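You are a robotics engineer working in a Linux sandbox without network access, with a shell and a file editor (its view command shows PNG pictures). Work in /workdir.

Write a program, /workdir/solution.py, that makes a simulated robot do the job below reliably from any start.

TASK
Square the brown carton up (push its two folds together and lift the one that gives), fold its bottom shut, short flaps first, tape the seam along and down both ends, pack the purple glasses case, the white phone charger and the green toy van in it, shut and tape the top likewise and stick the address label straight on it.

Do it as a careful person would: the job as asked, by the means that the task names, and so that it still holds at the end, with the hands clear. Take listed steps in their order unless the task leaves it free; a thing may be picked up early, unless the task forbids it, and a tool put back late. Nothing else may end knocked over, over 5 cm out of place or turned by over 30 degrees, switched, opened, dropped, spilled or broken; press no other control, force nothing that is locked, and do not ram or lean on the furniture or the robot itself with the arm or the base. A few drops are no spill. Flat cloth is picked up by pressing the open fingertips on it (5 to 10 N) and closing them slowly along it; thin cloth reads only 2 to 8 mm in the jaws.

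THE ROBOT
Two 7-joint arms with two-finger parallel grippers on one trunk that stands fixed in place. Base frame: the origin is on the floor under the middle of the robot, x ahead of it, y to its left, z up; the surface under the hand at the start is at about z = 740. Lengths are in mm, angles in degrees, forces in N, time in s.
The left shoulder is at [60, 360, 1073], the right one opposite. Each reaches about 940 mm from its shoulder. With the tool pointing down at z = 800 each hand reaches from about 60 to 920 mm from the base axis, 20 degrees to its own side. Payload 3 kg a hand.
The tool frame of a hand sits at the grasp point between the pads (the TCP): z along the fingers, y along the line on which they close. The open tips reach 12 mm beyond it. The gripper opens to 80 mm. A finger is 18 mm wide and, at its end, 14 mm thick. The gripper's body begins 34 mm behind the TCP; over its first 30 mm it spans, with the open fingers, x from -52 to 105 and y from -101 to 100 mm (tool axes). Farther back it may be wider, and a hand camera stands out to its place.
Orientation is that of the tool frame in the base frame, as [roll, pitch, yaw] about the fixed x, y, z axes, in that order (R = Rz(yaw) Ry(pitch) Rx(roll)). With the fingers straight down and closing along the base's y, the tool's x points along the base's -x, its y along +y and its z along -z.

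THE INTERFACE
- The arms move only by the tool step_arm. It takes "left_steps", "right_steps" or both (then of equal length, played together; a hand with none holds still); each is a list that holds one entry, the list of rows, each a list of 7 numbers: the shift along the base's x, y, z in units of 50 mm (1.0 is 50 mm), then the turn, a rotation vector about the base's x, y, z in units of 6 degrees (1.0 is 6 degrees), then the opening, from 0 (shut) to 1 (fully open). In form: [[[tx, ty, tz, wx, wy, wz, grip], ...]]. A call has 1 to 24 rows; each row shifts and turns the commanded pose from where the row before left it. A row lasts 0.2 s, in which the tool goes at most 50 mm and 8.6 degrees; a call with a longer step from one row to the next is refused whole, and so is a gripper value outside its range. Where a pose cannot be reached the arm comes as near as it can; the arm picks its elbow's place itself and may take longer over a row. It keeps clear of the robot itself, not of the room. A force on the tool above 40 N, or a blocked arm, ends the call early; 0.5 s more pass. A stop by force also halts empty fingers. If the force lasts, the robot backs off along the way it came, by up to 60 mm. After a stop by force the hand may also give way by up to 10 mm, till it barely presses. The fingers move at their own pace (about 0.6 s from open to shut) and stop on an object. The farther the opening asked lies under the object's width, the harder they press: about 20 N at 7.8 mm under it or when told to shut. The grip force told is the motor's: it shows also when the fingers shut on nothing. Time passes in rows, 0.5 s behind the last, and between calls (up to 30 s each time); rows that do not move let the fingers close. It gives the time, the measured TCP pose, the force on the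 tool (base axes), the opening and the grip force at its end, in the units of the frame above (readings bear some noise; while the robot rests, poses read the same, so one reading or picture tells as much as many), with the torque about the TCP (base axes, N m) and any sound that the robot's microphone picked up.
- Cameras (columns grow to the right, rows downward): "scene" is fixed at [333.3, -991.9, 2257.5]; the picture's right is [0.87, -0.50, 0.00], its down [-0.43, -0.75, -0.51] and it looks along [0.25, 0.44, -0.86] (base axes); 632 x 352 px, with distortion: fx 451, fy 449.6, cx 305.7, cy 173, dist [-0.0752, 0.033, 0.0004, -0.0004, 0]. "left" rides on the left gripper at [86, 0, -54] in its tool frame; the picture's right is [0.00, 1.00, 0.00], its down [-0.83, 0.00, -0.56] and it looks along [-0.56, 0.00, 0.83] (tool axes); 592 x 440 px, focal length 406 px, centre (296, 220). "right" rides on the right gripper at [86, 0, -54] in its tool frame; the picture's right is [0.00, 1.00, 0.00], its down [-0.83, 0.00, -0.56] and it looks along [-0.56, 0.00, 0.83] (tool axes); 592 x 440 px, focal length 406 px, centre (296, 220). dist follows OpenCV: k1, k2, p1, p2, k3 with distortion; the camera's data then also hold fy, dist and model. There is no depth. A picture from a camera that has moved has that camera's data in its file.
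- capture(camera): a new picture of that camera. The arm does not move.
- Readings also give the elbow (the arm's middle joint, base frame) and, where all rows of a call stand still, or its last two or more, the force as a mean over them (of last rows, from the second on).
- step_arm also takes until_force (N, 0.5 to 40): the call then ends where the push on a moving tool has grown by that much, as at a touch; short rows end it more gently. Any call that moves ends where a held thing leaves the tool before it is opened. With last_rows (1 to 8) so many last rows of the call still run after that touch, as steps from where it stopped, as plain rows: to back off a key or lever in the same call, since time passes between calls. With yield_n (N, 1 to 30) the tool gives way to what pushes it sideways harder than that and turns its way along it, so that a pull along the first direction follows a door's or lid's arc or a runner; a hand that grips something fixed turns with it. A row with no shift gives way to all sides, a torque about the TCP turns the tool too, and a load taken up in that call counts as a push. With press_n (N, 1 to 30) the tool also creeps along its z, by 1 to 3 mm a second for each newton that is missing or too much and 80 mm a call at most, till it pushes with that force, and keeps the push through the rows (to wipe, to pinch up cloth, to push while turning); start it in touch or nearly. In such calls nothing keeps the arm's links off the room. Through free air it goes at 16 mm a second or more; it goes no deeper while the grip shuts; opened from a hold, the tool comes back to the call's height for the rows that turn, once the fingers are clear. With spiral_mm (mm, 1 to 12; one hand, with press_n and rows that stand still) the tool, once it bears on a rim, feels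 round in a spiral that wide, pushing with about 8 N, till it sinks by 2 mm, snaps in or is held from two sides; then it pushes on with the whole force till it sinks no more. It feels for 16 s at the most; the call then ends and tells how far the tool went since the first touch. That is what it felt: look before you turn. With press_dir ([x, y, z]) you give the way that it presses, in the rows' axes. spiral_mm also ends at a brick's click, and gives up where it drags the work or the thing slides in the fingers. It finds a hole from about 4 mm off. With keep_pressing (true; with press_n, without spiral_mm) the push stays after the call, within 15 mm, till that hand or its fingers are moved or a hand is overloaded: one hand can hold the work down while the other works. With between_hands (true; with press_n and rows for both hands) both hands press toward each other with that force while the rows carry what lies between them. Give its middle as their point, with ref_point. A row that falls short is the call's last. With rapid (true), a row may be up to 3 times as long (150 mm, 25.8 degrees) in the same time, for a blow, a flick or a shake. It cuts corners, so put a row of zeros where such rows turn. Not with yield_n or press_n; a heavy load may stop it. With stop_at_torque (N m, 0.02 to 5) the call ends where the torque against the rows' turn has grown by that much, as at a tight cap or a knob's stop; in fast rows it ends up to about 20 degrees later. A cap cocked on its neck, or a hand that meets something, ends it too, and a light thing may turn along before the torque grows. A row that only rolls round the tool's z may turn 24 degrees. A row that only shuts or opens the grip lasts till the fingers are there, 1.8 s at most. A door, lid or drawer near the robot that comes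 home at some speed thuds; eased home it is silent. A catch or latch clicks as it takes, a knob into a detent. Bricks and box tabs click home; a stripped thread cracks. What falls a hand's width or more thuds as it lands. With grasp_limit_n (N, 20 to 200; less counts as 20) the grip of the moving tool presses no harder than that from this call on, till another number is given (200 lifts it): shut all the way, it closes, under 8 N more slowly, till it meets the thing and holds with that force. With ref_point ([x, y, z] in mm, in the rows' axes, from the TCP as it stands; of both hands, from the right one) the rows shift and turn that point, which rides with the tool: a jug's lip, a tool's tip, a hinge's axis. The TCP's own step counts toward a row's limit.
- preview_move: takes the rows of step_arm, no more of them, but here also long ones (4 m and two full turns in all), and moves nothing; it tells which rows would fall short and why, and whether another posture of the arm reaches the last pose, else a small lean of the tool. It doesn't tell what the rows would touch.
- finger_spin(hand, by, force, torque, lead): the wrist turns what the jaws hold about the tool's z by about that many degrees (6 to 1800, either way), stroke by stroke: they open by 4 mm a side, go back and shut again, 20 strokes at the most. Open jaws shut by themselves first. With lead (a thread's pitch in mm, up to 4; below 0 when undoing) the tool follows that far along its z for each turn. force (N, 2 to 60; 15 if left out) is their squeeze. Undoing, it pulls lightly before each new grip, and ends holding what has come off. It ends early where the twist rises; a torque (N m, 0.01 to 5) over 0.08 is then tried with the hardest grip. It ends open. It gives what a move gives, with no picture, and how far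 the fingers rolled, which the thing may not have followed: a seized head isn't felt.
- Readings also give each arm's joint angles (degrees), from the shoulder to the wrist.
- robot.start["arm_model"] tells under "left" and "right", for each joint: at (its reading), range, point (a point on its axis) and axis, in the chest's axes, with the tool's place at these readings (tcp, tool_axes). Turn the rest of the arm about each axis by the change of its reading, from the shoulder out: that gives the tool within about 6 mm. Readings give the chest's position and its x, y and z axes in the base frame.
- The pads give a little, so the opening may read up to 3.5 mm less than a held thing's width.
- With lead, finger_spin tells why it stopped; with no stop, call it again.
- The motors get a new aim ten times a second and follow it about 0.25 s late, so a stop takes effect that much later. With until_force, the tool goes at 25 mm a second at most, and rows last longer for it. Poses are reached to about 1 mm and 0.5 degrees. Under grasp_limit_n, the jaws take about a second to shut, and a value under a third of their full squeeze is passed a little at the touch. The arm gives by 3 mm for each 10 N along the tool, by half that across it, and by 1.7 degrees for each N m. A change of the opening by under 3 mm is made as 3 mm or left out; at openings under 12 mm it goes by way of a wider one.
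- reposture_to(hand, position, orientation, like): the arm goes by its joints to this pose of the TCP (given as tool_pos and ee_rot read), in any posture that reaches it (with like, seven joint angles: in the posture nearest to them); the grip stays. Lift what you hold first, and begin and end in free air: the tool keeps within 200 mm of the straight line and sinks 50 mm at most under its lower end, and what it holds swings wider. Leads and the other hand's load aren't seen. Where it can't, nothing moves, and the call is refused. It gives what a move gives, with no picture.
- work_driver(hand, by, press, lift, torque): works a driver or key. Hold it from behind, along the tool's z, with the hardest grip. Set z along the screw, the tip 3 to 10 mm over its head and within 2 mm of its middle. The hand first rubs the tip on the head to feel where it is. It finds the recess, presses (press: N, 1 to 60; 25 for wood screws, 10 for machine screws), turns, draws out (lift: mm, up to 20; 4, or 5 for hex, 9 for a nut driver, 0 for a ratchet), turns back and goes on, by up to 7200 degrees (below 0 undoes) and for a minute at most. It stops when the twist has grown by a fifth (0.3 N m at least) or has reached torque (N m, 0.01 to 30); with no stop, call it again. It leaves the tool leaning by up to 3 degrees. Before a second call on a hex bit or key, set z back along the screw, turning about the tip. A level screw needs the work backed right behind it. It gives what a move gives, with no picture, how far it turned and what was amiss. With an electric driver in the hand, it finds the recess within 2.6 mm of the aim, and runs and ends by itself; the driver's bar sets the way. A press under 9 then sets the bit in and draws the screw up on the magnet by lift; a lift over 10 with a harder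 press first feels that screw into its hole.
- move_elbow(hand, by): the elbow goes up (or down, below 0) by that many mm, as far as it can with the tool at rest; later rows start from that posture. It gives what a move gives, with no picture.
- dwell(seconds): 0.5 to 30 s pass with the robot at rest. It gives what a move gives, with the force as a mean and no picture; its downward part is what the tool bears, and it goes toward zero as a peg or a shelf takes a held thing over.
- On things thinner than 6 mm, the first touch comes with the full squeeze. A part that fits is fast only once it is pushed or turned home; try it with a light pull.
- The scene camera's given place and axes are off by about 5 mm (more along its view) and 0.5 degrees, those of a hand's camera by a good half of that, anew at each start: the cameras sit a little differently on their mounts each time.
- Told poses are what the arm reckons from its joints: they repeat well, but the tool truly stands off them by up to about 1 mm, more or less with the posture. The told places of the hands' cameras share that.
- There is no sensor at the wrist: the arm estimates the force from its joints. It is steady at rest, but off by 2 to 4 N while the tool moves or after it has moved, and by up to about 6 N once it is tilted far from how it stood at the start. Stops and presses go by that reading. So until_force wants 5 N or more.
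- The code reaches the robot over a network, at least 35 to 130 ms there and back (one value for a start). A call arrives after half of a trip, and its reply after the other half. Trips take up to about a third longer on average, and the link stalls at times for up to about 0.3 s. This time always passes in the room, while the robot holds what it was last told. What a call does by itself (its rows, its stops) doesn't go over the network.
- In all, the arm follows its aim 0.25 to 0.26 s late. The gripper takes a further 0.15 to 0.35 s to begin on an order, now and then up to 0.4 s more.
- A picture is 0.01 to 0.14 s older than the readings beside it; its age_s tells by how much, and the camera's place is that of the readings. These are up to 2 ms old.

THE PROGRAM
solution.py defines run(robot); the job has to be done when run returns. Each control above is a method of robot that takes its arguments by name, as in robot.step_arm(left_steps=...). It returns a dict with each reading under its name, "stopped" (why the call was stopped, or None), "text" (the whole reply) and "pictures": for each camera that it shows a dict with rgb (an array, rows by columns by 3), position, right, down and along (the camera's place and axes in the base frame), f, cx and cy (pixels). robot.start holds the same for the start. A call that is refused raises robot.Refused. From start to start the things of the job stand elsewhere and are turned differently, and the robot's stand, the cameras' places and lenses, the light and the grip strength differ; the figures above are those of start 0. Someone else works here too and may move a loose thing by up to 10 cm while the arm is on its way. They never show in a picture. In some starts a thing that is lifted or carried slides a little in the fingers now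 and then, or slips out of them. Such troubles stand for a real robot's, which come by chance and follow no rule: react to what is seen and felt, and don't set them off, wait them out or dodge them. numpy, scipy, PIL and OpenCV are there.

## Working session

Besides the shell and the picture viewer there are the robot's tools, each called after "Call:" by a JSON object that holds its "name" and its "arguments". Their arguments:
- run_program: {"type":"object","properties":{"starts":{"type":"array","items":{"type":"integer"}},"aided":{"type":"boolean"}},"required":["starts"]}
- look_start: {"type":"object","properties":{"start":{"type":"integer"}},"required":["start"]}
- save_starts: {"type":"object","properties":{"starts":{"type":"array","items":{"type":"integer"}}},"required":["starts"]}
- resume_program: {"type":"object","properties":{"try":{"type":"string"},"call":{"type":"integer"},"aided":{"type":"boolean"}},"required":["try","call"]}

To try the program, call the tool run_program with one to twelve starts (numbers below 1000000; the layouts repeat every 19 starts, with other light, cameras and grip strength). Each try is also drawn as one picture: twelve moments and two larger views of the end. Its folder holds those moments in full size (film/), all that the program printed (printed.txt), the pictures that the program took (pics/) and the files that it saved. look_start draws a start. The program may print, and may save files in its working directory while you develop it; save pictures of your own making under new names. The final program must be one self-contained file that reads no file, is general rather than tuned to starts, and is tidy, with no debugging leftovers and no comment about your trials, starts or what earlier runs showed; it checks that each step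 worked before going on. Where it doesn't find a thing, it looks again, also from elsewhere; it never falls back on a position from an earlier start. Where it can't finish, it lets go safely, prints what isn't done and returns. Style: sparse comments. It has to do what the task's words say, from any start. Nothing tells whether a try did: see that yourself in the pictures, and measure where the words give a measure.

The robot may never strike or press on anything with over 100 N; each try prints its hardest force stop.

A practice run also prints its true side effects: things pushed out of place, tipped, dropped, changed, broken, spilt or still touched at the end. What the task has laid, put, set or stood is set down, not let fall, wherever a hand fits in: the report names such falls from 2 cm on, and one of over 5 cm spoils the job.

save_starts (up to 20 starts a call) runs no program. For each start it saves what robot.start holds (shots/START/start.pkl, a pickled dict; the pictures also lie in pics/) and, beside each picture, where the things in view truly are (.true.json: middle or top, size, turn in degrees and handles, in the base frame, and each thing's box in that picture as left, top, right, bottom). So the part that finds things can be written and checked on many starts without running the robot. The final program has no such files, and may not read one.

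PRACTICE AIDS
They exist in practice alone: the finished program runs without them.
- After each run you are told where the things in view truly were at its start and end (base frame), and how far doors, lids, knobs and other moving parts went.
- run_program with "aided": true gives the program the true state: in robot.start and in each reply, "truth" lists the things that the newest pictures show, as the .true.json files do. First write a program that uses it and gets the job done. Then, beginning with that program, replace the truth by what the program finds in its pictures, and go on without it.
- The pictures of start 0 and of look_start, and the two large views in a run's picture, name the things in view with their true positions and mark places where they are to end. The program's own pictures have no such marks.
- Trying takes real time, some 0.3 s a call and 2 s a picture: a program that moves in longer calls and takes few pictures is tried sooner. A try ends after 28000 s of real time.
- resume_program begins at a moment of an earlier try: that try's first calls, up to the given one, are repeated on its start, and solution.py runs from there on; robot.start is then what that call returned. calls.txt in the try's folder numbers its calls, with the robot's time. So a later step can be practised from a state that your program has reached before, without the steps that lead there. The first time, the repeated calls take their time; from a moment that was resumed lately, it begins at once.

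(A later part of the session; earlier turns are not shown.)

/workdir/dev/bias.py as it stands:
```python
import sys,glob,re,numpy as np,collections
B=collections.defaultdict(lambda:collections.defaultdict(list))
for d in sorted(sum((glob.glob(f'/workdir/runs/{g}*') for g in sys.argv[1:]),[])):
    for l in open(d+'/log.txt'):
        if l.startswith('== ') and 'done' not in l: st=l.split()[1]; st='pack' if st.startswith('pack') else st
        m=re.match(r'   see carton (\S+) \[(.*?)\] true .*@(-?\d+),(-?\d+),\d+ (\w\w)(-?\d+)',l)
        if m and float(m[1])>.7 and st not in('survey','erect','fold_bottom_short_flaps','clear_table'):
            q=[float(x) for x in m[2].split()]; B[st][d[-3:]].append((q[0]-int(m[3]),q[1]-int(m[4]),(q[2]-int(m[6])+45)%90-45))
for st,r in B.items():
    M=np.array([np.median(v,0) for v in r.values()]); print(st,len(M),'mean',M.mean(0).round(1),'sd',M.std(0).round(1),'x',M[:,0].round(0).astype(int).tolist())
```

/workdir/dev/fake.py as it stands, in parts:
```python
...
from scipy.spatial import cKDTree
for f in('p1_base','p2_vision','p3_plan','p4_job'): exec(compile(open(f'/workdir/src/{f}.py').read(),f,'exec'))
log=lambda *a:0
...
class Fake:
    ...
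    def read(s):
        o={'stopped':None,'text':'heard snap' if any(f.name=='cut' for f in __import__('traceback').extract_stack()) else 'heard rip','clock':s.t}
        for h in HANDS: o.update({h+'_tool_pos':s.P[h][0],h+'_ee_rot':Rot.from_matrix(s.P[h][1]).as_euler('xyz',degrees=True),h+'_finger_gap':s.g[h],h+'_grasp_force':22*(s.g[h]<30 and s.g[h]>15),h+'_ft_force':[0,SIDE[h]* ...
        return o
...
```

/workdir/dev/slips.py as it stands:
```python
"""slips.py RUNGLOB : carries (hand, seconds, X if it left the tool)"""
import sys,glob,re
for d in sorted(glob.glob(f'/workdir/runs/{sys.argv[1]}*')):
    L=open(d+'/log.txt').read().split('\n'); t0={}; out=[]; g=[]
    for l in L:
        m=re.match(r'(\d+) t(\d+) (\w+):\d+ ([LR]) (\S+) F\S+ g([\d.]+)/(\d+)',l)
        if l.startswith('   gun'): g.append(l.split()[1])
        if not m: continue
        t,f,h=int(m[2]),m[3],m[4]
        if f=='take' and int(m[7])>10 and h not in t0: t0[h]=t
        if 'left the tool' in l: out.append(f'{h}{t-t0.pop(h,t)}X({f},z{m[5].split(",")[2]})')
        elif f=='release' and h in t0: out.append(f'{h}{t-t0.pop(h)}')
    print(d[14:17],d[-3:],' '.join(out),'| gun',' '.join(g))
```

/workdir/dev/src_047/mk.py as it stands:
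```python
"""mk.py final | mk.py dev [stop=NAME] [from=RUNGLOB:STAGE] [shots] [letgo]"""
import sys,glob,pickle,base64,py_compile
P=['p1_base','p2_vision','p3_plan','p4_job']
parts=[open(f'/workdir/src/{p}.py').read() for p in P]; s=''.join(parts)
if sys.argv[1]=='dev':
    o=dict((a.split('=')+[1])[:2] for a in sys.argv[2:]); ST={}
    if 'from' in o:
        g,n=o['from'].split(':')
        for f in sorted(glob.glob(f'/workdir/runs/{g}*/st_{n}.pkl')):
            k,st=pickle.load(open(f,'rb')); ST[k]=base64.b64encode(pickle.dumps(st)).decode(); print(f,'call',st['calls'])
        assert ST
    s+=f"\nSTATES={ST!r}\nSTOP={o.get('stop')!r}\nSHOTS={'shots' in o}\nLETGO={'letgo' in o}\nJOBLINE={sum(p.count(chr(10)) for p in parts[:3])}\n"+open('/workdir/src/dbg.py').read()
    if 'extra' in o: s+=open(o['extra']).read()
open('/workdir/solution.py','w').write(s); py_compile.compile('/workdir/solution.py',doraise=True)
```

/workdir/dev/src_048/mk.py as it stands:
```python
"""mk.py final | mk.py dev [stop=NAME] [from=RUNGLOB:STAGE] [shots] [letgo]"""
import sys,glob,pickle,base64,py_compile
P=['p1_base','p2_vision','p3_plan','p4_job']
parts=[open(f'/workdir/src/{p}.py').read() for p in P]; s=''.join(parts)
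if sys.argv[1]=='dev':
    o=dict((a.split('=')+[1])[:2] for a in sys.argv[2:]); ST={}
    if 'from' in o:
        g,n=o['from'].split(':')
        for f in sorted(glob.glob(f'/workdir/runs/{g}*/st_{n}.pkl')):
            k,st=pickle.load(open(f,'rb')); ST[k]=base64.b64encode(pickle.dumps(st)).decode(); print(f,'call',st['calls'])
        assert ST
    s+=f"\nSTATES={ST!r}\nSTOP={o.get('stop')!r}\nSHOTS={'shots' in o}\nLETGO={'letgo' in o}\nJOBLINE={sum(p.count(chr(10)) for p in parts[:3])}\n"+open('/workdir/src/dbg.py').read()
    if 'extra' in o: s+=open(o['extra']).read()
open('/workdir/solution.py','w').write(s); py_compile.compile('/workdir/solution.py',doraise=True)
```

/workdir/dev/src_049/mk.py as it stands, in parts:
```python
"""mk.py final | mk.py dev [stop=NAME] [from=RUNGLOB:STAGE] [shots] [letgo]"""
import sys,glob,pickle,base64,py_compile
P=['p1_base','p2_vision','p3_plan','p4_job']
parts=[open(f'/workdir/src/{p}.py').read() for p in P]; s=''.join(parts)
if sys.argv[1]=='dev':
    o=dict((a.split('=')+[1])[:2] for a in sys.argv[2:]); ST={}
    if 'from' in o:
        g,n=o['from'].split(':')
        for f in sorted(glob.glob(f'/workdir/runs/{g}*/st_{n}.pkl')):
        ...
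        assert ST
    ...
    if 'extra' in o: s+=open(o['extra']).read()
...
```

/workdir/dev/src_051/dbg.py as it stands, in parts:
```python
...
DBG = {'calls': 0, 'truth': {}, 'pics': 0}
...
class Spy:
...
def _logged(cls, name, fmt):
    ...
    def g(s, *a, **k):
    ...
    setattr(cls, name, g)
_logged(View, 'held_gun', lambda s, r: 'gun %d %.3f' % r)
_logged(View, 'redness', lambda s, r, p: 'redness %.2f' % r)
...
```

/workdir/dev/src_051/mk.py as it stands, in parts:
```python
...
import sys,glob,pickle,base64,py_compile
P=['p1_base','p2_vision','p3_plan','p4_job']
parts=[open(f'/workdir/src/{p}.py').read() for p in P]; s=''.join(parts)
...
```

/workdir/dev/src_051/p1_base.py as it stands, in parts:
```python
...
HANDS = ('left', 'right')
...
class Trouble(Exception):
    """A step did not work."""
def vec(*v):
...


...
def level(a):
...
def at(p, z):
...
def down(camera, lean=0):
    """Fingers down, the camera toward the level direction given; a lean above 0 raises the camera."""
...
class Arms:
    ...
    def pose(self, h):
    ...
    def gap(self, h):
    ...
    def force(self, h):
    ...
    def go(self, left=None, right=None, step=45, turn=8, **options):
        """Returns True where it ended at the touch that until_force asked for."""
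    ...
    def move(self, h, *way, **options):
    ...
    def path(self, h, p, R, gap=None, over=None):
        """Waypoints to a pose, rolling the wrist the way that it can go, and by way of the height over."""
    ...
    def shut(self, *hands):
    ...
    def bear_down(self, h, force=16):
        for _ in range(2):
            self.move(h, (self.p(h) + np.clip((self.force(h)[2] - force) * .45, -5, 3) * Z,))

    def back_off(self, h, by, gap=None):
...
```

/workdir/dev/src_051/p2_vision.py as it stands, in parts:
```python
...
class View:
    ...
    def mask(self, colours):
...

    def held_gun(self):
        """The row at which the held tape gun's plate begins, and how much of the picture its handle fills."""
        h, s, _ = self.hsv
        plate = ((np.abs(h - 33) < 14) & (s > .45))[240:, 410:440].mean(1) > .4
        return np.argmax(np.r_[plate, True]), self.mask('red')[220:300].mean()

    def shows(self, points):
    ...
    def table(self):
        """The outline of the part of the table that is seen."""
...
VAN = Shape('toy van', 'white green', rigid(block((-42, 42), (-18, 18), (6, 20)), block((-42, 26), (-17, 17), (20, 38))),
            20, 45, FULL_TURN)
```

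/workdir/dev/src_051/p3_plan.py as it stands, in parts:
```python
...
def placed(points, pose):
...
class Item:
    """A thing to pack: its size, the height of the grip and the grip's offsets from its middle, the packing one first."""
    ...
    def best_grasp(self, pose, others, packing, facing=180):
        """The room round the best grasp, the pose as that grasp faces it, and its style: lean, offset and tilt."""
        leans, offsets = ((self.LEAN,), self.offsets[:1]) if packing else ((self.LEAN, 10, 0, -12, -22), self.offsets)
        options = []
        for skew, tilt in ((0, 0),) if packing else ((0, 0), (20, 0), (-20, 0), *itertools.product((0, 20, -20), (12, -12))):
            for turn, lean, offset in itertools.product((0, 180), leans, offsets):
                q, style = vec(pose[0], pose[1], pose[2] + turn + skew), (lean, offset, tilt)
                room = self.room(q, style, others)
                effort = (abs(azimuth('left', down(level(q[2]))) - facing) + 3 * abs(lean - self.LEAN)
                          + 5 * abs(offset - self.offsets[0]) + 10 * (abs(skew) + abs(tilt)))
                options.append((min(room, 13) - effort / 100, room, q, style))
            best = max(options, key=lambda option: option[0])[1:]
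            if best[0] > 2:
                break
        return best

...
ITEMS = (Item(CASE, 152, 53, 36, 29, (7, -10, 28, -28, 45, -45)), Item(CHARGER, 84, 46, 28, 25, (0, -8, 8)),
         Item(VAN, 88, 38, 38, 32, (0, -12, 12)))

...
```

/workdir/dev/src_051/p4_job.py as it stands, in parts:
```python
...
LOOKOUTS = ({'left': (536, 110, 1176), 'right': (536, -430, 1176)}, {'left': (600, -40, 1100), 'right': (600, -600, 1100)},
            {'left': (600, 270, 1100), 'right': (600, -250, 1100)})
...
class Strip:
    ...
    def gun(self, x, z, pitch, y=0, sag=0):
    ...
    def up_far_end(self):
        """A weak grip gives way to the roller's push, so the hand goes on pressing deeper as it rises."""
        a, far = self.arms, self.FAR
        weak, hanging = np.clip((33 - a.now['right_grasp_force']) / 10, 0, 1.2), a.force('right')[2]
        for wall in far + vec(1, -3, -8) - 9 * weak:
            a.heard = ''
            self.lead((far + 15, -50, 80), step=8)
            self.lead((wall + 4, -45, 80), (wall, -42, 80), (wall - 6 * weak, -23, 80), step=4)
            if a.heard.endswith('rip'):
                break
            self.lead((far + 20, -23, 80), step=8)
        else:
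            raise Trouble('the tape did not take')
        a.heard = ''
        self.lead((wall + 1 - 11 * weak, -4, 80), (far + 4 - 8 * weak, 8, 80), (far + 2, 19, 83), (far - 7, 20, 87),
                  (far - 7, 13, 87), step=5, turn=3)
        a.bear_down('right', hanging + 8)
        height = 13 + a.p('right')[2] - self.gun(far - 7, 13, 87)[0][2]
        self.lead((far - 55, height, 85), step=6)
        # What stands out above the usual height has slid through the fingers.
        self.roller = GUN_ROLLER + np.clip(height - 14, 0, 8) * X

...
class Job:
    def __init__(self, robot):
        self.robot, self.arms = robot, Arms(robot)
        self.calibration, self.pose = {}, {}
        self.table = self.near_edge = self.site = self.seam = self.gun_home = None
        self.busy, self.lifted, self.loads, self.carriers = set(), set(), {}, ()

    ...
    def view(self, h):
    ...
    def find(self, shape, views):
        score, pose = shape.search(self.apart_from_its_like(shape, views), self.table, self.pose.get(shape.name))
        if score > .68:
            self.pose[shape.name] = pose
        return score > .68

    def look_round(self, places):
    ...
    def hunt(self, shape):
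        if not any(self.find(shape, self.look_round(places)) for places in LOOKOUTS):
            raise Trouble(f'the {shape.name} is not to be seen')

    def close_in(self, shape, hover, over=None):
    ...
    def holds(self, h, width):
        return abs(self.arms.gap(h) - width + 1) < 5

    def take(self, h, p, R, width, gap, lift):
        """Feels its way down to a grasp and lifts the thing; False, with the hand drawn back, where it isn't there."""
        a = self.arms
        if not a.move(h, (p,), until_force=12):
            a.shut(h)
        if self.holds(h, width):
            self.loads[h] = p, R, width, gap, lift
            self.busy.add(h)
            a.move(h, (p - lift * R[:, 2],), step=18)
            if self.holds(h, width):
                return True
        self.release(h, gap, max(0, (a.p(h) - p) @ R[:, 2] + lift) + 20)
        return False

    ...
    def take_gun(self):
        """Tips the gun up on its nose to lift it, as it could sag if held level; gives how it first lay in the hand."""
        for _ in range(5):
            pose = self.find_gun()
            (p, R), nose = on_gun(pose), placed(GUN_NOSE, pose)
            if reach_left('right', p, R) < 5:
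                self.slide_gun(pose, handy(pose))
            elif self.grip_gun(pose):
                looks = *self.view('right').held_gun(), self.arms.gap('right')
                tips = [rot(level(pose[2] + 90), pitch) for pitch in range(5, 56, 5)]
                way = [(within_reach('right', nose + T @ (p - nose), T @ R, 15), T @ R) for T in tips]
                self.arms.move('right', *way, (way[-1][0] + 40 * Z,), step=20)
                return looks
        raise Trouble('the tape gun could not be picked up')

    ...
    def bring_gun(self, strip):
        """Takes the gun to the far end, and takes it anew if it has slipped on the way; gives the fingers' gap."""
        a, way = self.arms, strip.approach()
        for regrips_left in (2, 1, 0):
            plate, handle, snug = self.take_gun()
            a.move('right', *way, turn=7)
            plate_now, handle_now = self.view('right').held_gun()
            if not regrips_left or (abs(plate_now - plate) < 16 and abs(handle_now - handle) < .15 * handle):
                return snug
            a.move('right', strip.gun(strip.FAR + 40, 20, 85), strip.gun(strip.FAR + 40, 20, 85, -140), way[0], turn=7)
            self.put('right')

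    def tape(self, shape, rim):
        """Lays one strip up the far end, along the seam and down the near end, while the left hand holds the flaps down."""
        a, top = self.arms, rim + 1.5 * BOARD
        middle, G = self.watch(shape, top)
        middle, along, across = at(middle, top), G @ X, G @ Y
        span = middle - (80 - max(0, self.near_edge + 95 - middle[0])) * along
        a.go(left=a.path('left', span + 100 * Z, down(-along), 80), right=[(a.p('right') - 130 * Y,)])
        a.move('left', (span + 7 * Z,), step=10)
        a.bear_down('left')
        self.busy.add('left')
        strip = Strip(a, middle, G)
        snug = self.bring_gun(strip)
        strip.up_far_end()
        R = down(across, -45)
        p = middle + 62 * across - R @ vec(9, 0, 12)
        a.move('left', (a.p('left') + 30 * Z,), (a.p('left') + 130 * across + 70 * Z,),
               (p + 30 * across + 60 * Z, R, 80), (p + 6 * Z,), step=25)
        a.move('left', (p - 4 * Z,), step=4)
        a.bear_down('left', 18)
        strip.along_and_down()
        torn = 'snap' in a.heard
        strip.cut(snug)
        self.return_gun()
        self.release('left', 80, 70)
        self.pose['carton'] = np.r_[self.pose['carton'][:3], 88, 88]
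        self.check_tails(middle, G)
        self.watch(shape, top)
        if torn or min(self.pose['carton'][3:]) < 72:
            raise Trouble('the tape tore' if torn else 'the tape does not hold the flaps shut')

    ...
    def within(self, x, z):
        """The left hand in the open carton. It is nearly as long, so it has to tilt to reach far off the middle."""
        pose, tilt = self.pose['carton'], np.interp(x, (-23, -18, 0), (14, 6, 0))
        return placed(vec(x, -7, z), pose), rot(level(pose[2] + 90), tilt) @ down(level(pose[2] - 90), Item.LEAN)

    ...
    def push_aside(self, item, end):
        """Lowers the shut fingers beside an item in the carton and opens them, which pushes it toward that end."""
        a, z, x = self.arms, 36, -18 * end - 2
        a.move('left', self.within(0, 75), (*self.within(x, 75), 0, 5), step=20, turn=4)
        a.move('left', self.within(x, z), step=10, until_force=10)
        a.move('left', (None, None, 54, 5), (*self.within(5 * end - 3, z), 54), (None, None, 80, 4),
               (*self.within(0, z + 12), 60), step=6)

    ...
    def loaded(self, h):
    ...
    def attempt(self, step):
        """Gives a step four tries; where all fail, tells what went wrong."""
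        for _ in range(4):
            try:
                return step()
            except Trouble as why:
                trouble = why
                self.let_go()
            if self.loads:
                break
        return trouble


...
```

```bash
cd /workdir; cat > /tmp/ed.py <<'E'
def sub(f,*pairs):
    p=f'/workdir/src/{f}.py'; s=open(p).read()
    for a,b in pairs:
        assert s.count(a)==1,(f,a,s.count(a)); s=s.replace(a,b)
    open(p,'w').write(s)
E
cat > /tmp/e1.py <<'E'
exec(open('/tmp/ed.py').read())
sub('p1_base',("""        for _ in range(2):
            self.move(h, (self.p(h) + np.clip((self.force(h)[2] - force) * .45, -5, 3) * Z,))
""","""        for _ in range(6):
            excess = self.force(h)[2] - force
            if abs(excess) < 1.5:
                break
            self.move(h, (self.p(h) + np.clip(excess * .45, -4, 3) * Z,))
"""))
sub('p2_vision',('''    def held_gun(self):
        """The row at which the held tape gun's plate begins, and how much of the picture its handle fills."""
        h, s, _ = self.hsv
        plate = ((np.abs(h - 33) < 14) & (s > .45))[240:, 410:440].mean(1) > .4
        return np.argmax(np.r_[plate, True]), self.mask('red')[220:300].mean()
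''','''    def handle_width(self):
        """How wide the held tape gun's handle looks, which changes when the gun turns between the fingers."""
        return self.mask('red')[220:300].mean()
'''))
sub('p3_plan',("""                q, style = vec(pose[0], pose[1], pose[2] + turn + skew), (lean, offset, tilt)
""","""                axis, style = pose[2] + turn, (lean, offset, tilt)
                q = at(pose, axis + skew) + offset * (level(axis) - level(axis + skew))
"""),("Item(VAN, 88, 38, 38, 32,","Item(VAN, 88, 38, 38, 34,"))
sub('p4_job',
("""(far + 2, 19, 83), (far - 7, 20, 87),
                  (far - 7, 13, 87), step=5, turn=3)""","""(far + 3, 22, 83), (far - 7, 24, 87),
                  (far - 7, 17, 87), step=5, turn=3)"""),
("height = 13 + a.p('right')[2] - self.gun(far - 7, 13, 87)[0][2]","height = a.p('right')[2] - self.gun(far - 7, 0, 87)[0][2]"),
("np.clip(height - 14, 0, 8)","np.clip(height - 14, 0, 14)"),
("looks = *self.view('right').held_gun(), self.arms.gap('right')","looks = self.view('right').handle_width(), self.arms.gap('right')"),
("plate, handle, snug = self.take_gun()","width, snug = self.take_gun()"),
("""            plate_now, handle_now = self.view('right').held_gun()
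            if not regrips_left or (abs(plate_now - plate) < 16 and abs(handle_now - handle) < .15 * handle):
""","""            if not regrips_left or abs(self.view('right').handle_width() - width) < .16 * width:
"""),
("self.busy, self.lifted, self.loads, self.carriers = set(), set(), {}, ()","self.busy, self.lifted, self.tumbled, self.loads, self.carriers = set(), set(), set(), {}, ()"),
("""        if score > .68:
            self.pose[shape.name] = pose
        return score > .68
""","""        found = score > (.5 if shape in self.tumbled else .68)
        if found:
            self.pose[shape.name] = pose
        return found
"""),
("""        if not any(self.find(shape, self.look_round(places)) for places in LOOKOUTS):
            raise Trouble(f'the {shape.name} is not to be seen')
""",'''        """Looks all over the table. What isn't seen may have tumbled, and may fit its shape less well from then on."""
        for places in LOOKOUTS:
            with suppress(Trouble):
                if self.find(shape, self.look_round(places)):
                    return
        self.tumbled.add(shape)
        raise Trouble(f'the {shape.name} is not to be seen')
'''),
("""        return abs(self.arms.gap(h) - width + 1) < 5
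""","""        return abs(self.arms.gap(h) - width + 1) < max(5, .42 * width)
"""),
("""        if not a.move(h, (p,), until_force=12):
            a.shut(h)
        if self.holds(h, width):
""","""        blocked = a.move(h, (p,), until_force=12)
        if not blocked:
            a.shut(h)
        if not blocked and self.holds(h, width):
"""),
("""        a.go(left=a.path('left', span + 100 * Z, down(-along), 80), right=[(a.p('right') - 130 * Y,)])
""","""        a.go(left=a.path('left', span + 100 * Z, down(-along), 80), right=[(a.p('right') - 130 * Y,)])
"""),
("placed(vec(x, -7, z), pose)","placed(vec(x - 2.5, -7, z), pose)"),
("a, z, x = self.arms, 36, -18 * end - 2","a, z, x = self.arms, 39, -17 * end"),
("self.within(5 * end - 3, z)","self.within(5 * end - 1, z)"),
('''four tries; where all fail, tells what went wrong."""
        for _ in range(4):''','''six tries; where all fail, tells what went wrong."""
        for _ in range(6):'''))
sub('dbg',("_logged(View, 'held_gun', lambda s, r: 'gun %d %.3f' % r)","_logged(View, 'handle_width', lambda s, r: 'gun %.3f' % r)"))
E
python3 /tmp/e1.py; grep -n "held_gun" dev/*.py src/*.py | cut -c1-160
```

```text
dev/fake.py:67:        def held_gun(s): return 60,.3
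dev/t_in.py:24:for run,n in (('047_start114','281r'),('047_start128','330r'),('047_start128','370r')): print(setup(run)[0](n).held_gun())
```

```bash
cd /workdir; cat > /tmp/e1.py <<'E'
exec(open('/tmp/ed.py').read())
sub('p4_job',("a, z, x = self.arms, 39, -17 * end","a, z, x = self.arms, 39, -18.5 * end - 1.5"))
E
python3 /tmp/e1.py; sed -i "s/def held_gun(s): return 60,.3/def handle_width(s): return .3/" dev/fake.py
cat > dev/drops.py <<'E'

# ==== my own drops, to exercise the recovery ====
import random
DROP = {'left': None, 'right': None, 'n': 0, 'job': None}
_take = Job.take
def take(s, h, p, R, width, gap, lift):
    if DROP['job'] is None:
        DROP['rng'] = random.Random(int(s.robot.start['pictures']['left']['rgb'].sum())); DROP['gun'] = DROP['rng'].random() < GUNSHARE; log('DROPS', 'gun' if DROP['gun'] else 'items')
    DROP['job'] = s; rng = DROP['rng']
    want = (h == 'right') == DROP['gun'] and DROP['n'] < (2 if DROP['gun'] else 4) and rng.random() < (.9 if DROP['gun'] else .6)
    DROP[h] = s.arms.now['clock'] + 6 + (rng.uniform(3, 20) if h == 'right' else rng.uniform(2, 5.5) if 'carton' not in s.lifted else rng.uniform(2, 14)) if want else None
    return _take(s, h, p, R, width, gap, lift)
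Job.take = take
_getattr = Spy.__getattr__
def dropping(s, n):
    f = _getattr(s, n)
    if n != 'step_arm': return f
    def lead(**k):
        job = DROP['job']
        for h in HANDS:
            rows = k.get(h + '_steps')
            if job and rows and DROP[h] and job.loaded(h) and DBG['last'].get('clock', job.arms.now['clock']) + .2 * len(rows[0]) > DROP[h]:
                m = max(1, int((DROP[h] - job.arms.now['clock']) / .2)); DROP[h] = None; DROP['n'] += 1
                f(**{a: [v[0][:m]] for a, v in k.items() if a.endswith('_steps')})
                f(**{h + '_steps': [[[0] * 6 + [min(1, (job.arms.gap(h) + 12) / 80)]] * 5]})
                o = f(**{h + '_steps': [[[0] * 7] * 5]}); job.arms.grip[h] = 0
                log('DROPPED', h); return {**o, 'stopped': 'the held thing left the tool (own drop)'}
        return f(**k)
    return lead
Spy.__getattr__ = dropping
GUNSHARE = .5
E
bash dev/fk.sh 2>&1 | grep -v -e parked -e "carton \[" | cut -c1-200 | tr '\n' ';'; python3 src/mk.py dev extra=dev/drops.py
```

```text
layout 0;   make room take:191 left label 5 [763.  77. 769.];   make room take:193 left label 5 [763.  77. 769.];   make room take:197 left label 3 [762.  79. 782.];layout 1;layout 2;   make room take:191 left label 2 [779. 201. 769.];   make room take:193 left label 2 [779. 201. 769.];layout 3;layout 4;layout 5;layout 6;   pack the van take:191 left label 3 [777.  71. 774.];   pack the van take:193 left label 3 [777.  71. 774.];   pack the van take:197 left label 5 [777.  71. 788.];layout 7;layout 8;layout 9;layout 10;layout 11;layout 12;layout 13;  TROUBLE pack the case the glasses case is in the way in the carton;layout 14;   open the carton open_carton:297 right tape gun 6 [ 713. -421.  760.];layout 15;layout 16;   pack the van take:191 left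 label 3 [722. 131. 774.];   pack the van take:193 left label 3 [722. 131. 774.];   pack the van take:197 left label 1 [724. 132. 788.];layout 17;layout 18;
```

```bash
cd /workdir; sed -i "s/    want = (h == 'right') == DROP\['gun'\] and/    want = bool(DBG['truth']) and (h == 'right') == DROP['gun'] and/" dev/drops.py; python3 src/mk.py dev extra=dev/drops.py; cp -r src dev/src_052
```

```text
(no output)
```

Call:
{"name": "run_program", "arguments": {"starts": [152,153,154,155,156,157,158,159,160,161,162,163], "aided": true}}

```text
start 152: the program ran to its end; ended at 428 s after 235 calls; force stops 0; side effects: none; picture: runs/052_start152/film.png
truly, at the start (base frame, mm): purple glasses case middle [782.0, 37.0, 758.0], turned 115.0 degrees; brown carton inside top [690.0, -219.0, 828.0], turned -98.0 degrees; white phone charger middle [649.0, 32.0, 754.0], turned 61.0 degrees; green toy van middle [744.0, 227.0, 759.0], turned 109.0 degrees; address label middle [915.0, 84.0, 815.0], turned -87.0 degrees; label feeder middle [941.0, 85.0, 777.0], turned -87.0 degrees; brown carton front bottom flap middle [641.0, -212.0, 742.0], turned to 0.0 degrees (shut 90.0, open 0.0); brown carton left bottom flap middle [650.0, -178.0, 749.0], turned to 0.0 degrees (shut 90.0, open 0.0); brown carton back bottom flap middle [617.0, -380.0, 752.0], turned to 0.0 degrees (shut 90.0, open 0.0); brown carton right bottom flap middle [615.0, -415.0, 745.0], turned to -0.0 degrees (shut 90.0, open 0.0); brown carton left wall middle [739.0, -191.0, 749.0], turned to 2.0 degrees (shut 90.0, open 0.0)
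truly, at the end (base frame, mm): brown carton middle [645.0, -217.0, 876.0], turned 0.0 degrees; address label middle [915.0, 84.0, 815.0], turned -87.0 degrees; brown carton back bottom flap middle [652.0, -78.0, 953.0], turned to 53.4 degrees (shut 90.0, open 0.0); brown carton left bottom flap middle [570.0, -131.0, 924.0], turned to 89.1 degrees (shut 90.0, open 0.0); brown carton front bottom flap middle [646.0, -182.0, 953.0], turned to 53.4 degrees (shut 90.0, open 0.0); brown carton left wall middle [527.0, -130.0, 876.0], turned to 87.7 degrees (shut 90.0, open 0.0); brown carton right bottom flap middle [728.0, -129.0, 924.0], turned to 89.1 degrees (shut 90.0, open 0.0)
truly, parts that move: brown carton front bottom flap turns from 90 (shut) to 0 (open) degrees: 0 at the start, -0.3 to 90.3 on the way, 53.4 at the end; brown carton left bottom flap turns from 90 (shut) to 0 (open) degrees: 0 at the start, -58 to 161.1 on the way, 89.1 at the end; brown carton back bottom flap turns from 90 (shut) to 0 (open) degrees: 0 at the start, -16.5 to 90.3 on the way, 53.4 at the end; brown carton right bottom flap turns from 90 (shut) to 0 (open) degrees: -0 at the start, -30.9 to 164.9 on the way, 89.1 at the end; brown carton left wall turns from 90 (shut) to 0 (open) degrees: 2 at the start, 2 to 134.2 on the way, 87.7 at the end; brown carton left top flap turns from 90 (shut) to 0 (open) degrees: 0 at the start, -1.3 to 0 on the way, -1.2 at the end; brown carton front top flap turns from 90 (shut) to 0 (open) degrees: 0 at the start, 0 to 2.2 on the way, 0.3 at the end; brown carton back wall turns from 90 (shut) to 0 (open) degrees: 178 at the start, 45.8 to 178 on the way, 92.3 at the end
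FAILED tape_bottom stopped in row 12 (right hand): the held thing left the tool; the commanded pose is now the measured one
FAILED tape_bottom the tape gun is not to be seen
FAILED tape_bottom the tape gun is not to be seen
FAILED tape_bottom the tape gun is not to be seen
FAILED tape_bottom the tape gun is not to be seen
FAILED tape_bottom the tape gun is not to be seen

start 153: the program ran to its end; ended at 840 s after 399 calls; force stops 0; side effects: lost charger was dropped, not set down; white phone charger was let fall 21 cm into its place; picture: runs/052_start153/film.png
truly, at the start (base frame, mm): brown carton middle [753.0, -230.0, 742.0], turned -80.0 degrees; purple glasses case middle [601.0, -3.0, 758.0], turned -114.0 degrees; brown carton inside top [709.0, -237.0, 828.0], turned -80.0 degrees; white phone charger middle [724.0, 218.0, 754.0], turned 82.0 degrees; green toy van middle [729.0, 80.0, 759.0], turned -132.0 degrees; address label middle [860.0, 93.0, 815.0], turned -101.0 degrees; brown carton left bottom flap middle [658.0, -211.0, 749.0], turned to 0.0 degrees (shut 90.0, open 0.0); brown carton front bottom flap middle [660.0, -246.0, 742.0], turned to 0.0 degrees (shut 90.0, open 0.0); brown carton back bottom flap middle [689.0, -413.0, 752.0], turned to 0.0 degrees (shut 90.0, open 0.0); brown carton left wall middle [747.0, -195.0, 749.0], turned to 2.0 degrees (shut 90.0, open 0.0); brown carton right bottom flap middle [699.0, -447.0, 745.0], turned to -0.0 degrees (shut 90.0, open 0.0); label feeder middle [886.0, 88.0, 777.0], turned -101.0 degrees; brown carton back wall middle [782.0, -397.0, 752.0], turned to 178.0 degrees (shut 90.0, open 0.0)
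truly, at the end (base frame, mm): brown carton middle [654.0, -220.0, 792.0], turned 180.0 degrees; purple glasses case middle [562.0, -140.0, 765.0], turned -87.0 degrees; brown carton inside top [654.0, -133.0, 748.0], turned 180.0 degrees; white phone charger middle [716.0, 44.0, 754.0], turned -153.0 degrees; address label middle [860.0, 93.0, 815.0], turned -101.0 degrees; brown carton back top flap middle [648.0, -16.0, 874.0], turned to -44.6 degrees (shut 90.0, open 0.0); brown carton front top flap middle [654.0, -250.0, 874.0], turned to -44.6 degrees (shut 90.0, open 0.0)
truly, parts that move: brown carton left bottom flap turns from 90 (shut) to 0 (open) degrees: 0 at the start, -58.5 to 160.9 on the way, 89.9 at the end; brown carton front bottom flap turns from 90 (shut) to 0 (open) degrees: 0 at the start, 0 to 90.3 on the way, 90.1 at the end; brown carton back bottom flap turns from 90 (shut) to 0 (open) degrees: 0 at the start, -15.4 to 90.3 on the way, 90.2 at the end; brown carton left wall turns from 90 (shut) to 0 (open) degrees: 2 at the start, 2 to 135 on the way, 87.8 at the end; brown carton right bottom flap turns from 90 (shut) to 0 (open) degrees: -0 at the start, -31.5 to 165.6 on the way, 89.9 at the end; brown carton back wall turns from 90 (shut) to 0 (open) degrees: 178 at the start, 45 to 178 on the way, 92.2 at the end; brown carton left top flap turns from 90 (shut) to 0 (open) degrees: 0 at the start, -1.5 to 0 on the way, -1.5 at the end; brown carton front top flap turns from 90 (shut) to 0 (open) degrees: 0 at the start, -44.7 to 1.9 on the way, -44.6 at the end
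FAILED pack_charger the held thing left the tool (own drop)
FAILED pack_charger there is no room to take the charger
FAILED pack_charger there is no room to take the charger
FAILED pack_charger there is no room to take the charger
FAILED pack_charger there is no room to take the charger
FAILED pack_charger there is no room to take the charger

start 154: the program ran to its end; ended at 469 s after 257 calls; force stops 0; side effects: none; picture: runs/052_start154/film.png
truly, at the start (base frame, mm): brown carton middle [673.0, -188.0, 742.0], turned -85.0 degrees; purple glasses case middle [773.0, 156.0, 758.0], turned -98.0 degrees; brown carton inside top [628.0, -192.0, 828.0], turned -85.0 degrees; white phone charger middle [628.0, 62.0, 754.0], turned -18.0 degrees; green toy van middle [662.0, 227.0, 759.0], turned -12.0 degrees; address label middle [879.0, 120.0, 815.0], turned -81.0 degrees; brown carton back bottom flap middle [594.0, -365.0, 752.0], turned to 0.0 degrees (shut 90.0, open 0.0); brown carton right bottom flap middle [601.0, -400.0, 745.0], turned to -0.0 degrees (shut 90.0, open 0.0); brown carton back wall middle [687.0, -357.0, 752.0], turned to 178.0 degrees (shut 90.0, open 0.0); brown carton front bottom flap middle [579.0, -196.0, 742.0], turned to 0.0 degrees (shut 90.0, open 0.0); brown carton left bottom flap middle [580.0, -161.0, 749.0], turned to 0.0 degrees (shut 90.0, open 0.0); brown carton right wall middle [690.0, -392.0, 745.0], turned to 2.0 degrees (shut 90.0, open 0.0); brown carton left wall middle [670.0, -153.0, 749.0], turned to 2.0 degrees (shut 90.0, open 0.0); brown carton back top flap middle [781.0, -349.0, 752.0], turned to 0.0 degrees (shut 90.0, open 0.0); brown carton right top flap middle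 [780.0, -385.0, 745.0], turned to -0.0 degrees (shut 90.0, open 0.0); brown carton front top flap middle [766.0, -180.0, 742.0], turned to 0.0 degrees (shut 90.0, open 0.0)
truly, at the end (base frame, mm): brown carton middle [648.0, -224.0, 876.0], turned 0.0 degrees; purple glasses case middle [856.0, 287.0, 758.0], turned -10.0 degrees; brown carton inside top [647.0, -137.0, 921.0], turned 0.0 degrees; white phone charger middle [702.0, 305.0, 754.0], turned -90.0 degrees; green toy van middle [662.0, 227.0, 759.0], turned -12.0 degrees; address label middle [879.0, 120.0, 815.0], turned -81.0 degrees; brown carton back bottom flap middle [654.0, -94.0, 927.0], turned to 90.3 degrees (shut 90.0, open 0.0); brown carton left bottom flap middle [572.0, -139.0, 923.0], turned to 90.0 degrees (shut 90.0, open 0.0); brown carton front bottom flap middle [648.0, -181.0, 927.0], turned to 90.3 degrees (shut 90.0, open 0.0); brown carton left wall middle [529.0, -138.0, 876.0], turned to 87.7 degrees (shut 90.0, open 0.0); brown carton right bottom flap middle [729.0, -136.0, 923.0], turned to 90.0 degrees (shut 90.0, open 0.0)
truly, parts that move: brown carton back bottom flap turns from 90 (shut) to 0 (open) degrees: 0 at the start, -25.8 to 90.3 on the way, 90.3 at the end; brown carton right bottom flap turns from 90 (shut) to 0 (open) degrees: -0 at the start, -31.9 to 165.8 on the way, 90 at the end; brown carton back wall turns from 90 (shut) to 0 (open) degrees: 178 at the start, 45.2 to 178 on the way, 92.3 at the end; brown carton front bottom flap turns from 90 (shut) to 0 (open) degrees: 0 at the start, 0 to 90.3 on the way, 90.3 at the end; brown carton left bottom flap turns from 90 (shut) to 0 (open) degrees: 0 at the start, -58.2 to 161.5 on the way, 90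 at the end; brown carton right wall turns from 90 (shut) to 0 (open) degrees: 2 at the start, 2 to 134.8 on the way, 87.7 at the end; brown carton left wall turns from 90 (shut) to 0 (open) degrees: 2 at the start, 2 to 134.8 on the way, 87.7 at the end; brown carton back top flap turns from 90 (shut) to 0 (open) degrees: 0 at the start, -1 to 3.1 on the way, -0.3 at the end
FAILED tape_bottom the held thing left the tool (own drop)
FAILED tape_bottom the held thing left the tool (own drop)
FAILED tape_bottom the tape gun is not to be seen
FAILED tape_bottom the tape gun is not to be seen
FAILED tape_bottom the tape gun is not to be seen
FAILED tape_bottom the tape gun is not to be seen

start 155: the program ran to its end; ended at 410 s after 228 calls; force stops 0; side effects: post gun on the floor; picture: runs/052_start155/film.png
truly, at the start (base frame, mm): brown carton middle [735.0, -185.0, 742.0], turned -90.0 degrees; purple glasses case middle [772.0, 22.0, 758.0], turned 69.0 degrees; brown carton inside top [690.0, -185.0, 828.0], turned -90.0 degrees; white phone charger middle [627.0, 19.0, 754.0], turned -128.0 degrees; green toy van middle [809.0, 180.0, 759.0], turned 50.0 degrees; address label middle [875.0, 55.0, 815.0], turned -90.0 degrees; brown carton front bottom flap middle [641.0, -185.0, 742.0], turned to 0.0 degrees (shut 90.0, open 0.0); brown carton left bottom flap middle [645.0, -150.0, 749.0], turned to 0.0 degrees (shut 90.0, open 0.0); brown carton back bottom flap middle [641.0, -355.0, 752.0], turned to 0.0 degrees (shut 90.0, open 0.0); brown carton right bottom flap middle [645.0, -390.0, 745.0], turned to -0.0 degrees (shut 90.0, open 0.0); label feeder middle [901.0, 55.0, 777.0], turned -90.0 degrees; brown carton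 left wall middle [735.0, -150.0, 749.0], turned to 2.0 degrees (shut 90.0, open 0.0); brown carton back wall middle [735.0, -355.0, 752.0], turned to 178.0 degrees (shut 90.0, open 0.0); brown carton right wall middle [735.0, -391.0, 745.0], turned to 2.0 degrees (shut 90.0, open 0.0)
truly, at the end (base frame, mm): brown carton middle [646.0, -217.0, 876.0], turned 1.0 degrees; purple glasses case middle [664.0, 276.0, 758.0], turned -1.0 degrees; white phone charger middle [628.0, 156.0, 754.0], turned -90.0 degrees; brown carton back bottom flap middle [651.0, -78.0, 953.0], turned to 53.4 degrees (shut 90.0, open 0.0); brown carton back wall middle [650.0, -44.0, 876.0], turned to 92.3 degrees (shut 90.0, open 0.0); brown carton front bottom flap middle [645.0, -183.0, 953.0], turned to 53.4 degrees (shut 90.0, open 0.0); brown carton left bottom flap middle [569.0, -133.0, 924.0], turned to 89.6 degrees (shut 90.0, open 0.0); brown carton left wall middle [526.0, -131.0, 876.0], turned to 87.7 degrees (shut 90.0, open 0.0); brown carton right bottom flap middle [727.0, -128.0, 924.0], turned to 89.2 degrees (shut 90.0, open 0.0)
truly, parts that move: brown carton front bottom flap turns from 90 (shut) to 0 (open) degrees: 0 at the start, 0 to 90.3 on the way, 53.4 at the end; brown carton left bottom flap turns from 90 (shut) to 0 (open) degrees: 0 at the start, -58.1 to 160.3 on the way, 89.6 at the end; brown carton back bottom flap turns from 90 (shut) to 0 (open) degrees: 0 at the start, -27.4 to 90.3 on the way, 53.4 at the end; brown carton right bottom flap turns from 90 (shut) to 0 (open) degrees: -0 at the start, -31.1 to 164.9 on the way, 89.2 at the end; brown carton left wall turns from 90 (shut) to 0 (open) degrees: 2 at the start, 2 to 134.7 on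 the way, 87.7 at the end; brown carton back wall turns from 90 (shut) to 0 (open) degrees: 178 at the start, 45.3 to 178 on the way, 92.3 at the end; brown carton right wall turns from 90 (shut) to 0 (open) degrees: 2 at the start, 2 to 134.7 on the way, 87.7 at the end; brown carton left top flap turns from 90 (shut) to 0 (open) degrees: 0 at the start, -1.4 to 0 on the way, -1.3 at the end
FAILED tape_bottom the held thing left the tool (own drop)
FAILED tape_bottom the tape gun is not to be seen
FAILED tape_bottom the tape gun is not to be seen
FAILED tape_bottom the tape gun is not to be seen
FAILED tape_bottom the tape gun is not to be seen
FAILED tape_bottom the tape gun is not to be seen

start 156: the program ran to its end; ended at 1023 s after 503 calls; force stops 0; side effects: none; picture: runs/052_start156/film.png
truly, at the start (base frame, mm): brown carton middle [668.0, -214.0, 742.0], turned -89.0 degrees; purple glasses case middle [645.0, 13.0, 758.0], turned 10.0 degrees; brown carton inside top [624.0, -215.0, 828.0], turned -89.0 degrees; white phone charger middle [663.0, 119.0, 754.0], turned -102.0 degrees; green toy van middle [670.0, 193.0, 759.0], turned -166.0 degrees; address label middle [815.0, 106.0, 815.0], turned -102.0 degrees; brown carton back bottom flap middle [579.0, -386.0, 752.0], turned to 0.0 degrees (shut 90.0, open 0.0); brown carton front bottom flap middle [575.0, -217.0, 742.0], turned to 0.0 degrees (shut 90.0, open 0.0); brown carton back wall middle [673.0, -384.0, 752.0], turned to 178.0 degrees (shut 90.0, open 0.0); brown carton left bottom flap middle [578.0, -181.0, 749.0], turned to 0.0 degrees (shut 90.0, open 0.0); brown carton right bottom flap middle [584.0, -421.0, 745.0], turned to -0.0 degrees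 (shut 90.0, open 0.0); brown carton left wall middle [668.0, -179.0, 749.0], turned to 2.0 degrees (shut 90.0, open 0.0); brown carton back top flap middle [766.0, -382.0, 752.0], turned to 0.0 degrees (shut 90.0, open 0.0); brown carton front top flap middle [762.0, -212.0, 742.0], turned to 0.0 degrees (shut 90.0, open 0.0); brown carton left top flap middle [758.0, -177.0, 749.0], turned to 0.0 degrees (shut 90.0, open 0.0)
truly, at the end (base frame, mm): brown carton middle [650.0, -215.0, 792.0], turned -180.0 degrees; address label middle [643.0, -174.0, 845.0], turned -89.0 degrees; brown carton back top flap middle [645.0, -85.0, 843.0], turned to 90.1 degrees (shut 90.0, open 0.0); brown carton right top flap middle [569.0, -128.0, 839.0], turned to 89.9 degrees (shut 90.0, open 0.0); brown carton front top flap middle [650.0, -172.0, 843.0], turned to 90.2 degrees (shut 90.0, open 0.0); brown carton left top flap middle [726.0, -129.0, 839.0], turned to 89.9 degrees (shut 90.0, open 0.0); brown carton back wall middle [645.0, -41.0, 792.0], turned to 91.5 degrees (shut 90.0, open 0.0); brown carton right wall middle [526.0, -129.0, 792.0], turned to 88.5 degrees (shut 90.0, open 0.0); brown carton left wall middle [769.0, -127.0, 792.0], turned to 88.5 degrees (shut 90.0, open 0.0); label feeder middle [841.0, 100.0, 777.0], turned -102.0 degrees
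truly, parts that move: brown carton back bottom flap turns from 90 (shut) to 0 (open) degrees: 0 at the start, -28.6 to 90.3 on the way, 90 at the end; brown carton front bottom flap turns from 90 (shut) to 0 (open) degrees: 0 at the start, -0.3 to 90.3 on the way, 90 at the end; brown carton back wall turns from 90 (shut) to 0 (open) degrees: 178 at the start, 46 to 178 on the way, 91.5 at the end; brown carton left bottom flap turns from 90 (shut) to 0 (open) degrees: 0 at the start, -57.6 to 161.1 on the way, 89.7 at the end; brown carton right bottom flap turns from 90 (shut) to 0 (open) degrees: -0 at the start, -31.1 to 164.1 on the way, 89.7 at the end; brown carton left wall turns from 90 (shut) to 0 (open) degrees: 2 at the start, 2 to 134 on the way, 88.5 at the end; brown carton back top flap turns from 90 (shut) to 0 (open) degrees: 0 at the start, -60.5 to 90.3 on the way, 90.1 at the end; brown carton front top flap turns from 90 (shut) to 0 (open) degrees: 0 at the start, -44.4 to 90.3 on the way, 90.2 at the end
FAILED clear_table the held thing left the tool (own drop)
FAILED pack_case the held thing left the tool (own drop)
FAILED pack_charger the held thing left the tool (own drop)
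FAILED pack_charger the held thing left the tool (own drop)
ALL DONE 1023

start 157: the program ran to its end; ended at 631 s after 332 calls; force stops 5, the hardest at 40 N; side effects: lost case was dropped, not set down; purple glasses case was let fall 20 cm into its place; picture: runs/052_start157/film.png
truly, at the start (base frame, mm): brown carton middle [735.0, -185.0, 742.0], turned -90.0 degrees; purple glasses case middle [750.0, 209.0, 758.0], turned 165.0 degrees; brown carton inside top [690.0, -185.0, 828.0], turned -90.0 degrees; white phone charger middle [586.0, 60.0, 754.0], turned -84.0 degrees; green toy van middle [751.0, -32.0, 759.0], turned 0.0 degrees; address label middle [875.0, 55.0, 815.0], turned -90.0 degrees; brown carton back bottom flap middle [641.0, -355.0, 752.0], turned to 0.0 degrees (shut 90.0, open 0.0); brown carton right bottom flap middle [645.0, -390.0, 745.0], turned to -0.0 degrees (shut 90.0, open 0.0); brown carton back wall middle [735.0, -355.0, 752.0], turned to 178.0 degrees (shut 90.0, open 0.0); brown carton front bottom flap middle [641.0, -185.0, 742.0], turned to 0.0 degrees (shut 90.0, open 0.0); brown carton left bottom flap middle [645.0, -150.0, 749.0], turned to 0.0 degrees (shut 90.0, open 0.0); brown carton right wall middle [735.0, -391.0, 745.0], turned to 2.0 degrees (shut 90.0, open 0.0); brown carton left wall middle [735.0, -150.0, 749.0], turned to 2.0 degrees (shut 90.0, open 0.0); brown carton back top flap middle [829.0, -355.0, 752.0], turned to 0.0 degrees (shut 90.0, open 0.0); brown carton right top flap middle [825.0, -390.0, 745.0], turned to -0.0 degrees (shut 90.0, open 0.0); label feeder middle [901.0, 55.0, 777.0], turned -90.0 degrees
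truly, at the end (base frame, mm): brown carton middle [566.0, -217.0, 792.0], turned 178.0 degrees; purple glasses case middle [557.0, -128.0, 762.0], turned 90.0 degrees; brown carton inside top [569.0, -130.0, 748.0], turned 178.0 degrees; green toy van middle [850.0, 253.0, 759.0], turned -46.0 degrees; address label middle [875.0, 55.0, 815.0], turned -90.0 degrees; brown carton back top flap middle [568.0, -13.0, 874.0], turned to -44.1 degrees (shut 90.0, open 0.0); brown carton front top flap middle [565.0, -247.0, 874.0], turned to -44.5 degrees (shut 90.0, open 0.0); brown carton right top flap middle [445.0, -125.0, 882.0], turned to 1.1 degrees (shut 90.0, open 0.0); brown carton back wall middle [566.0, -43.0, 792.0], turned to 92.2 degrees (shut 90.0, open 0.0)
truly, parts that move: brown carton back bottom flap turns from 90 (shut) to 0 (open) degrees: 0 at the start, -27.2 to 90.3 on the way, 90 at the end; brown carton right bottom flap turns from 90 (shut) to 0 (open) degrees: -0 at the start, -31.5 to 165.1 on the way, 89.7 at the end; brown carton back wall turns from 90 (shut) to 0 (open) degrees: 178 at the start, 45.7 to 178 on the way, 92.2 at the end; brown carton front bottom flap turns from 90 (shut) to 0 (open) degrees: 0 at the start, -0.2 to 90.3 on the way, 90 at the end; brown carton left bottom flap turns from 90 (shut) to 0 (open) degrees: 0 at the start, -58.1 to 159.6 on the way, 89.7 at the end; brown carton right wall turns from 90 (shut) to 0 (open) degrees: 2 at the start, 2 to 134.3 on the way, 87.8 at the end; brown carton left wall turns from 90 (shut) to 0 (open) degrees: 2 at the start, 2 to 134.3 on the way, 87.8 at the end; brown carton back top flap turns from 90 (shut) to 0 (open) degrees: 0 at the start, -44.4 to 3.6 on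 the way, -44.1 at the end
FAILED clear_table the held thing left the tool (own drop)
FAILED clear_table the held thing left the tool (own drop)
FAILED tape_bottom stopped in row 6 (right hand): the held thing left the tool; the commanded pose is now the measured one
FAILED pack_case the held thing left the tool (own drop)
FAILED pack_case stopped in row 11 (left hand): the force on the tool passed its limit at 40 N (the readings are from after the stop); the commanded pose is now the measured one
FAILED pack_case stopped in row 11 (left hand): the force on the tool passed its limit at 40 N (the readings are from after the stop); the commanded pose is now the measured one
FAILED pack_case stopped in row 11 (left hand): the force on the tool passed its limit at 40 N (the readings are from after the stop); the commanded pose is now the measured one
FAILED pack_case stopped in row 11 (left hand): the force on the tool passed its limit at 40 N (the readings are from after the stop); the commanded pose is now the measured one
FAILED pack_case stopped in row 11 (left hand): the force on the tool passed its limit at 40 N (the readings are from after the stop); the commanded pose is now the measured one

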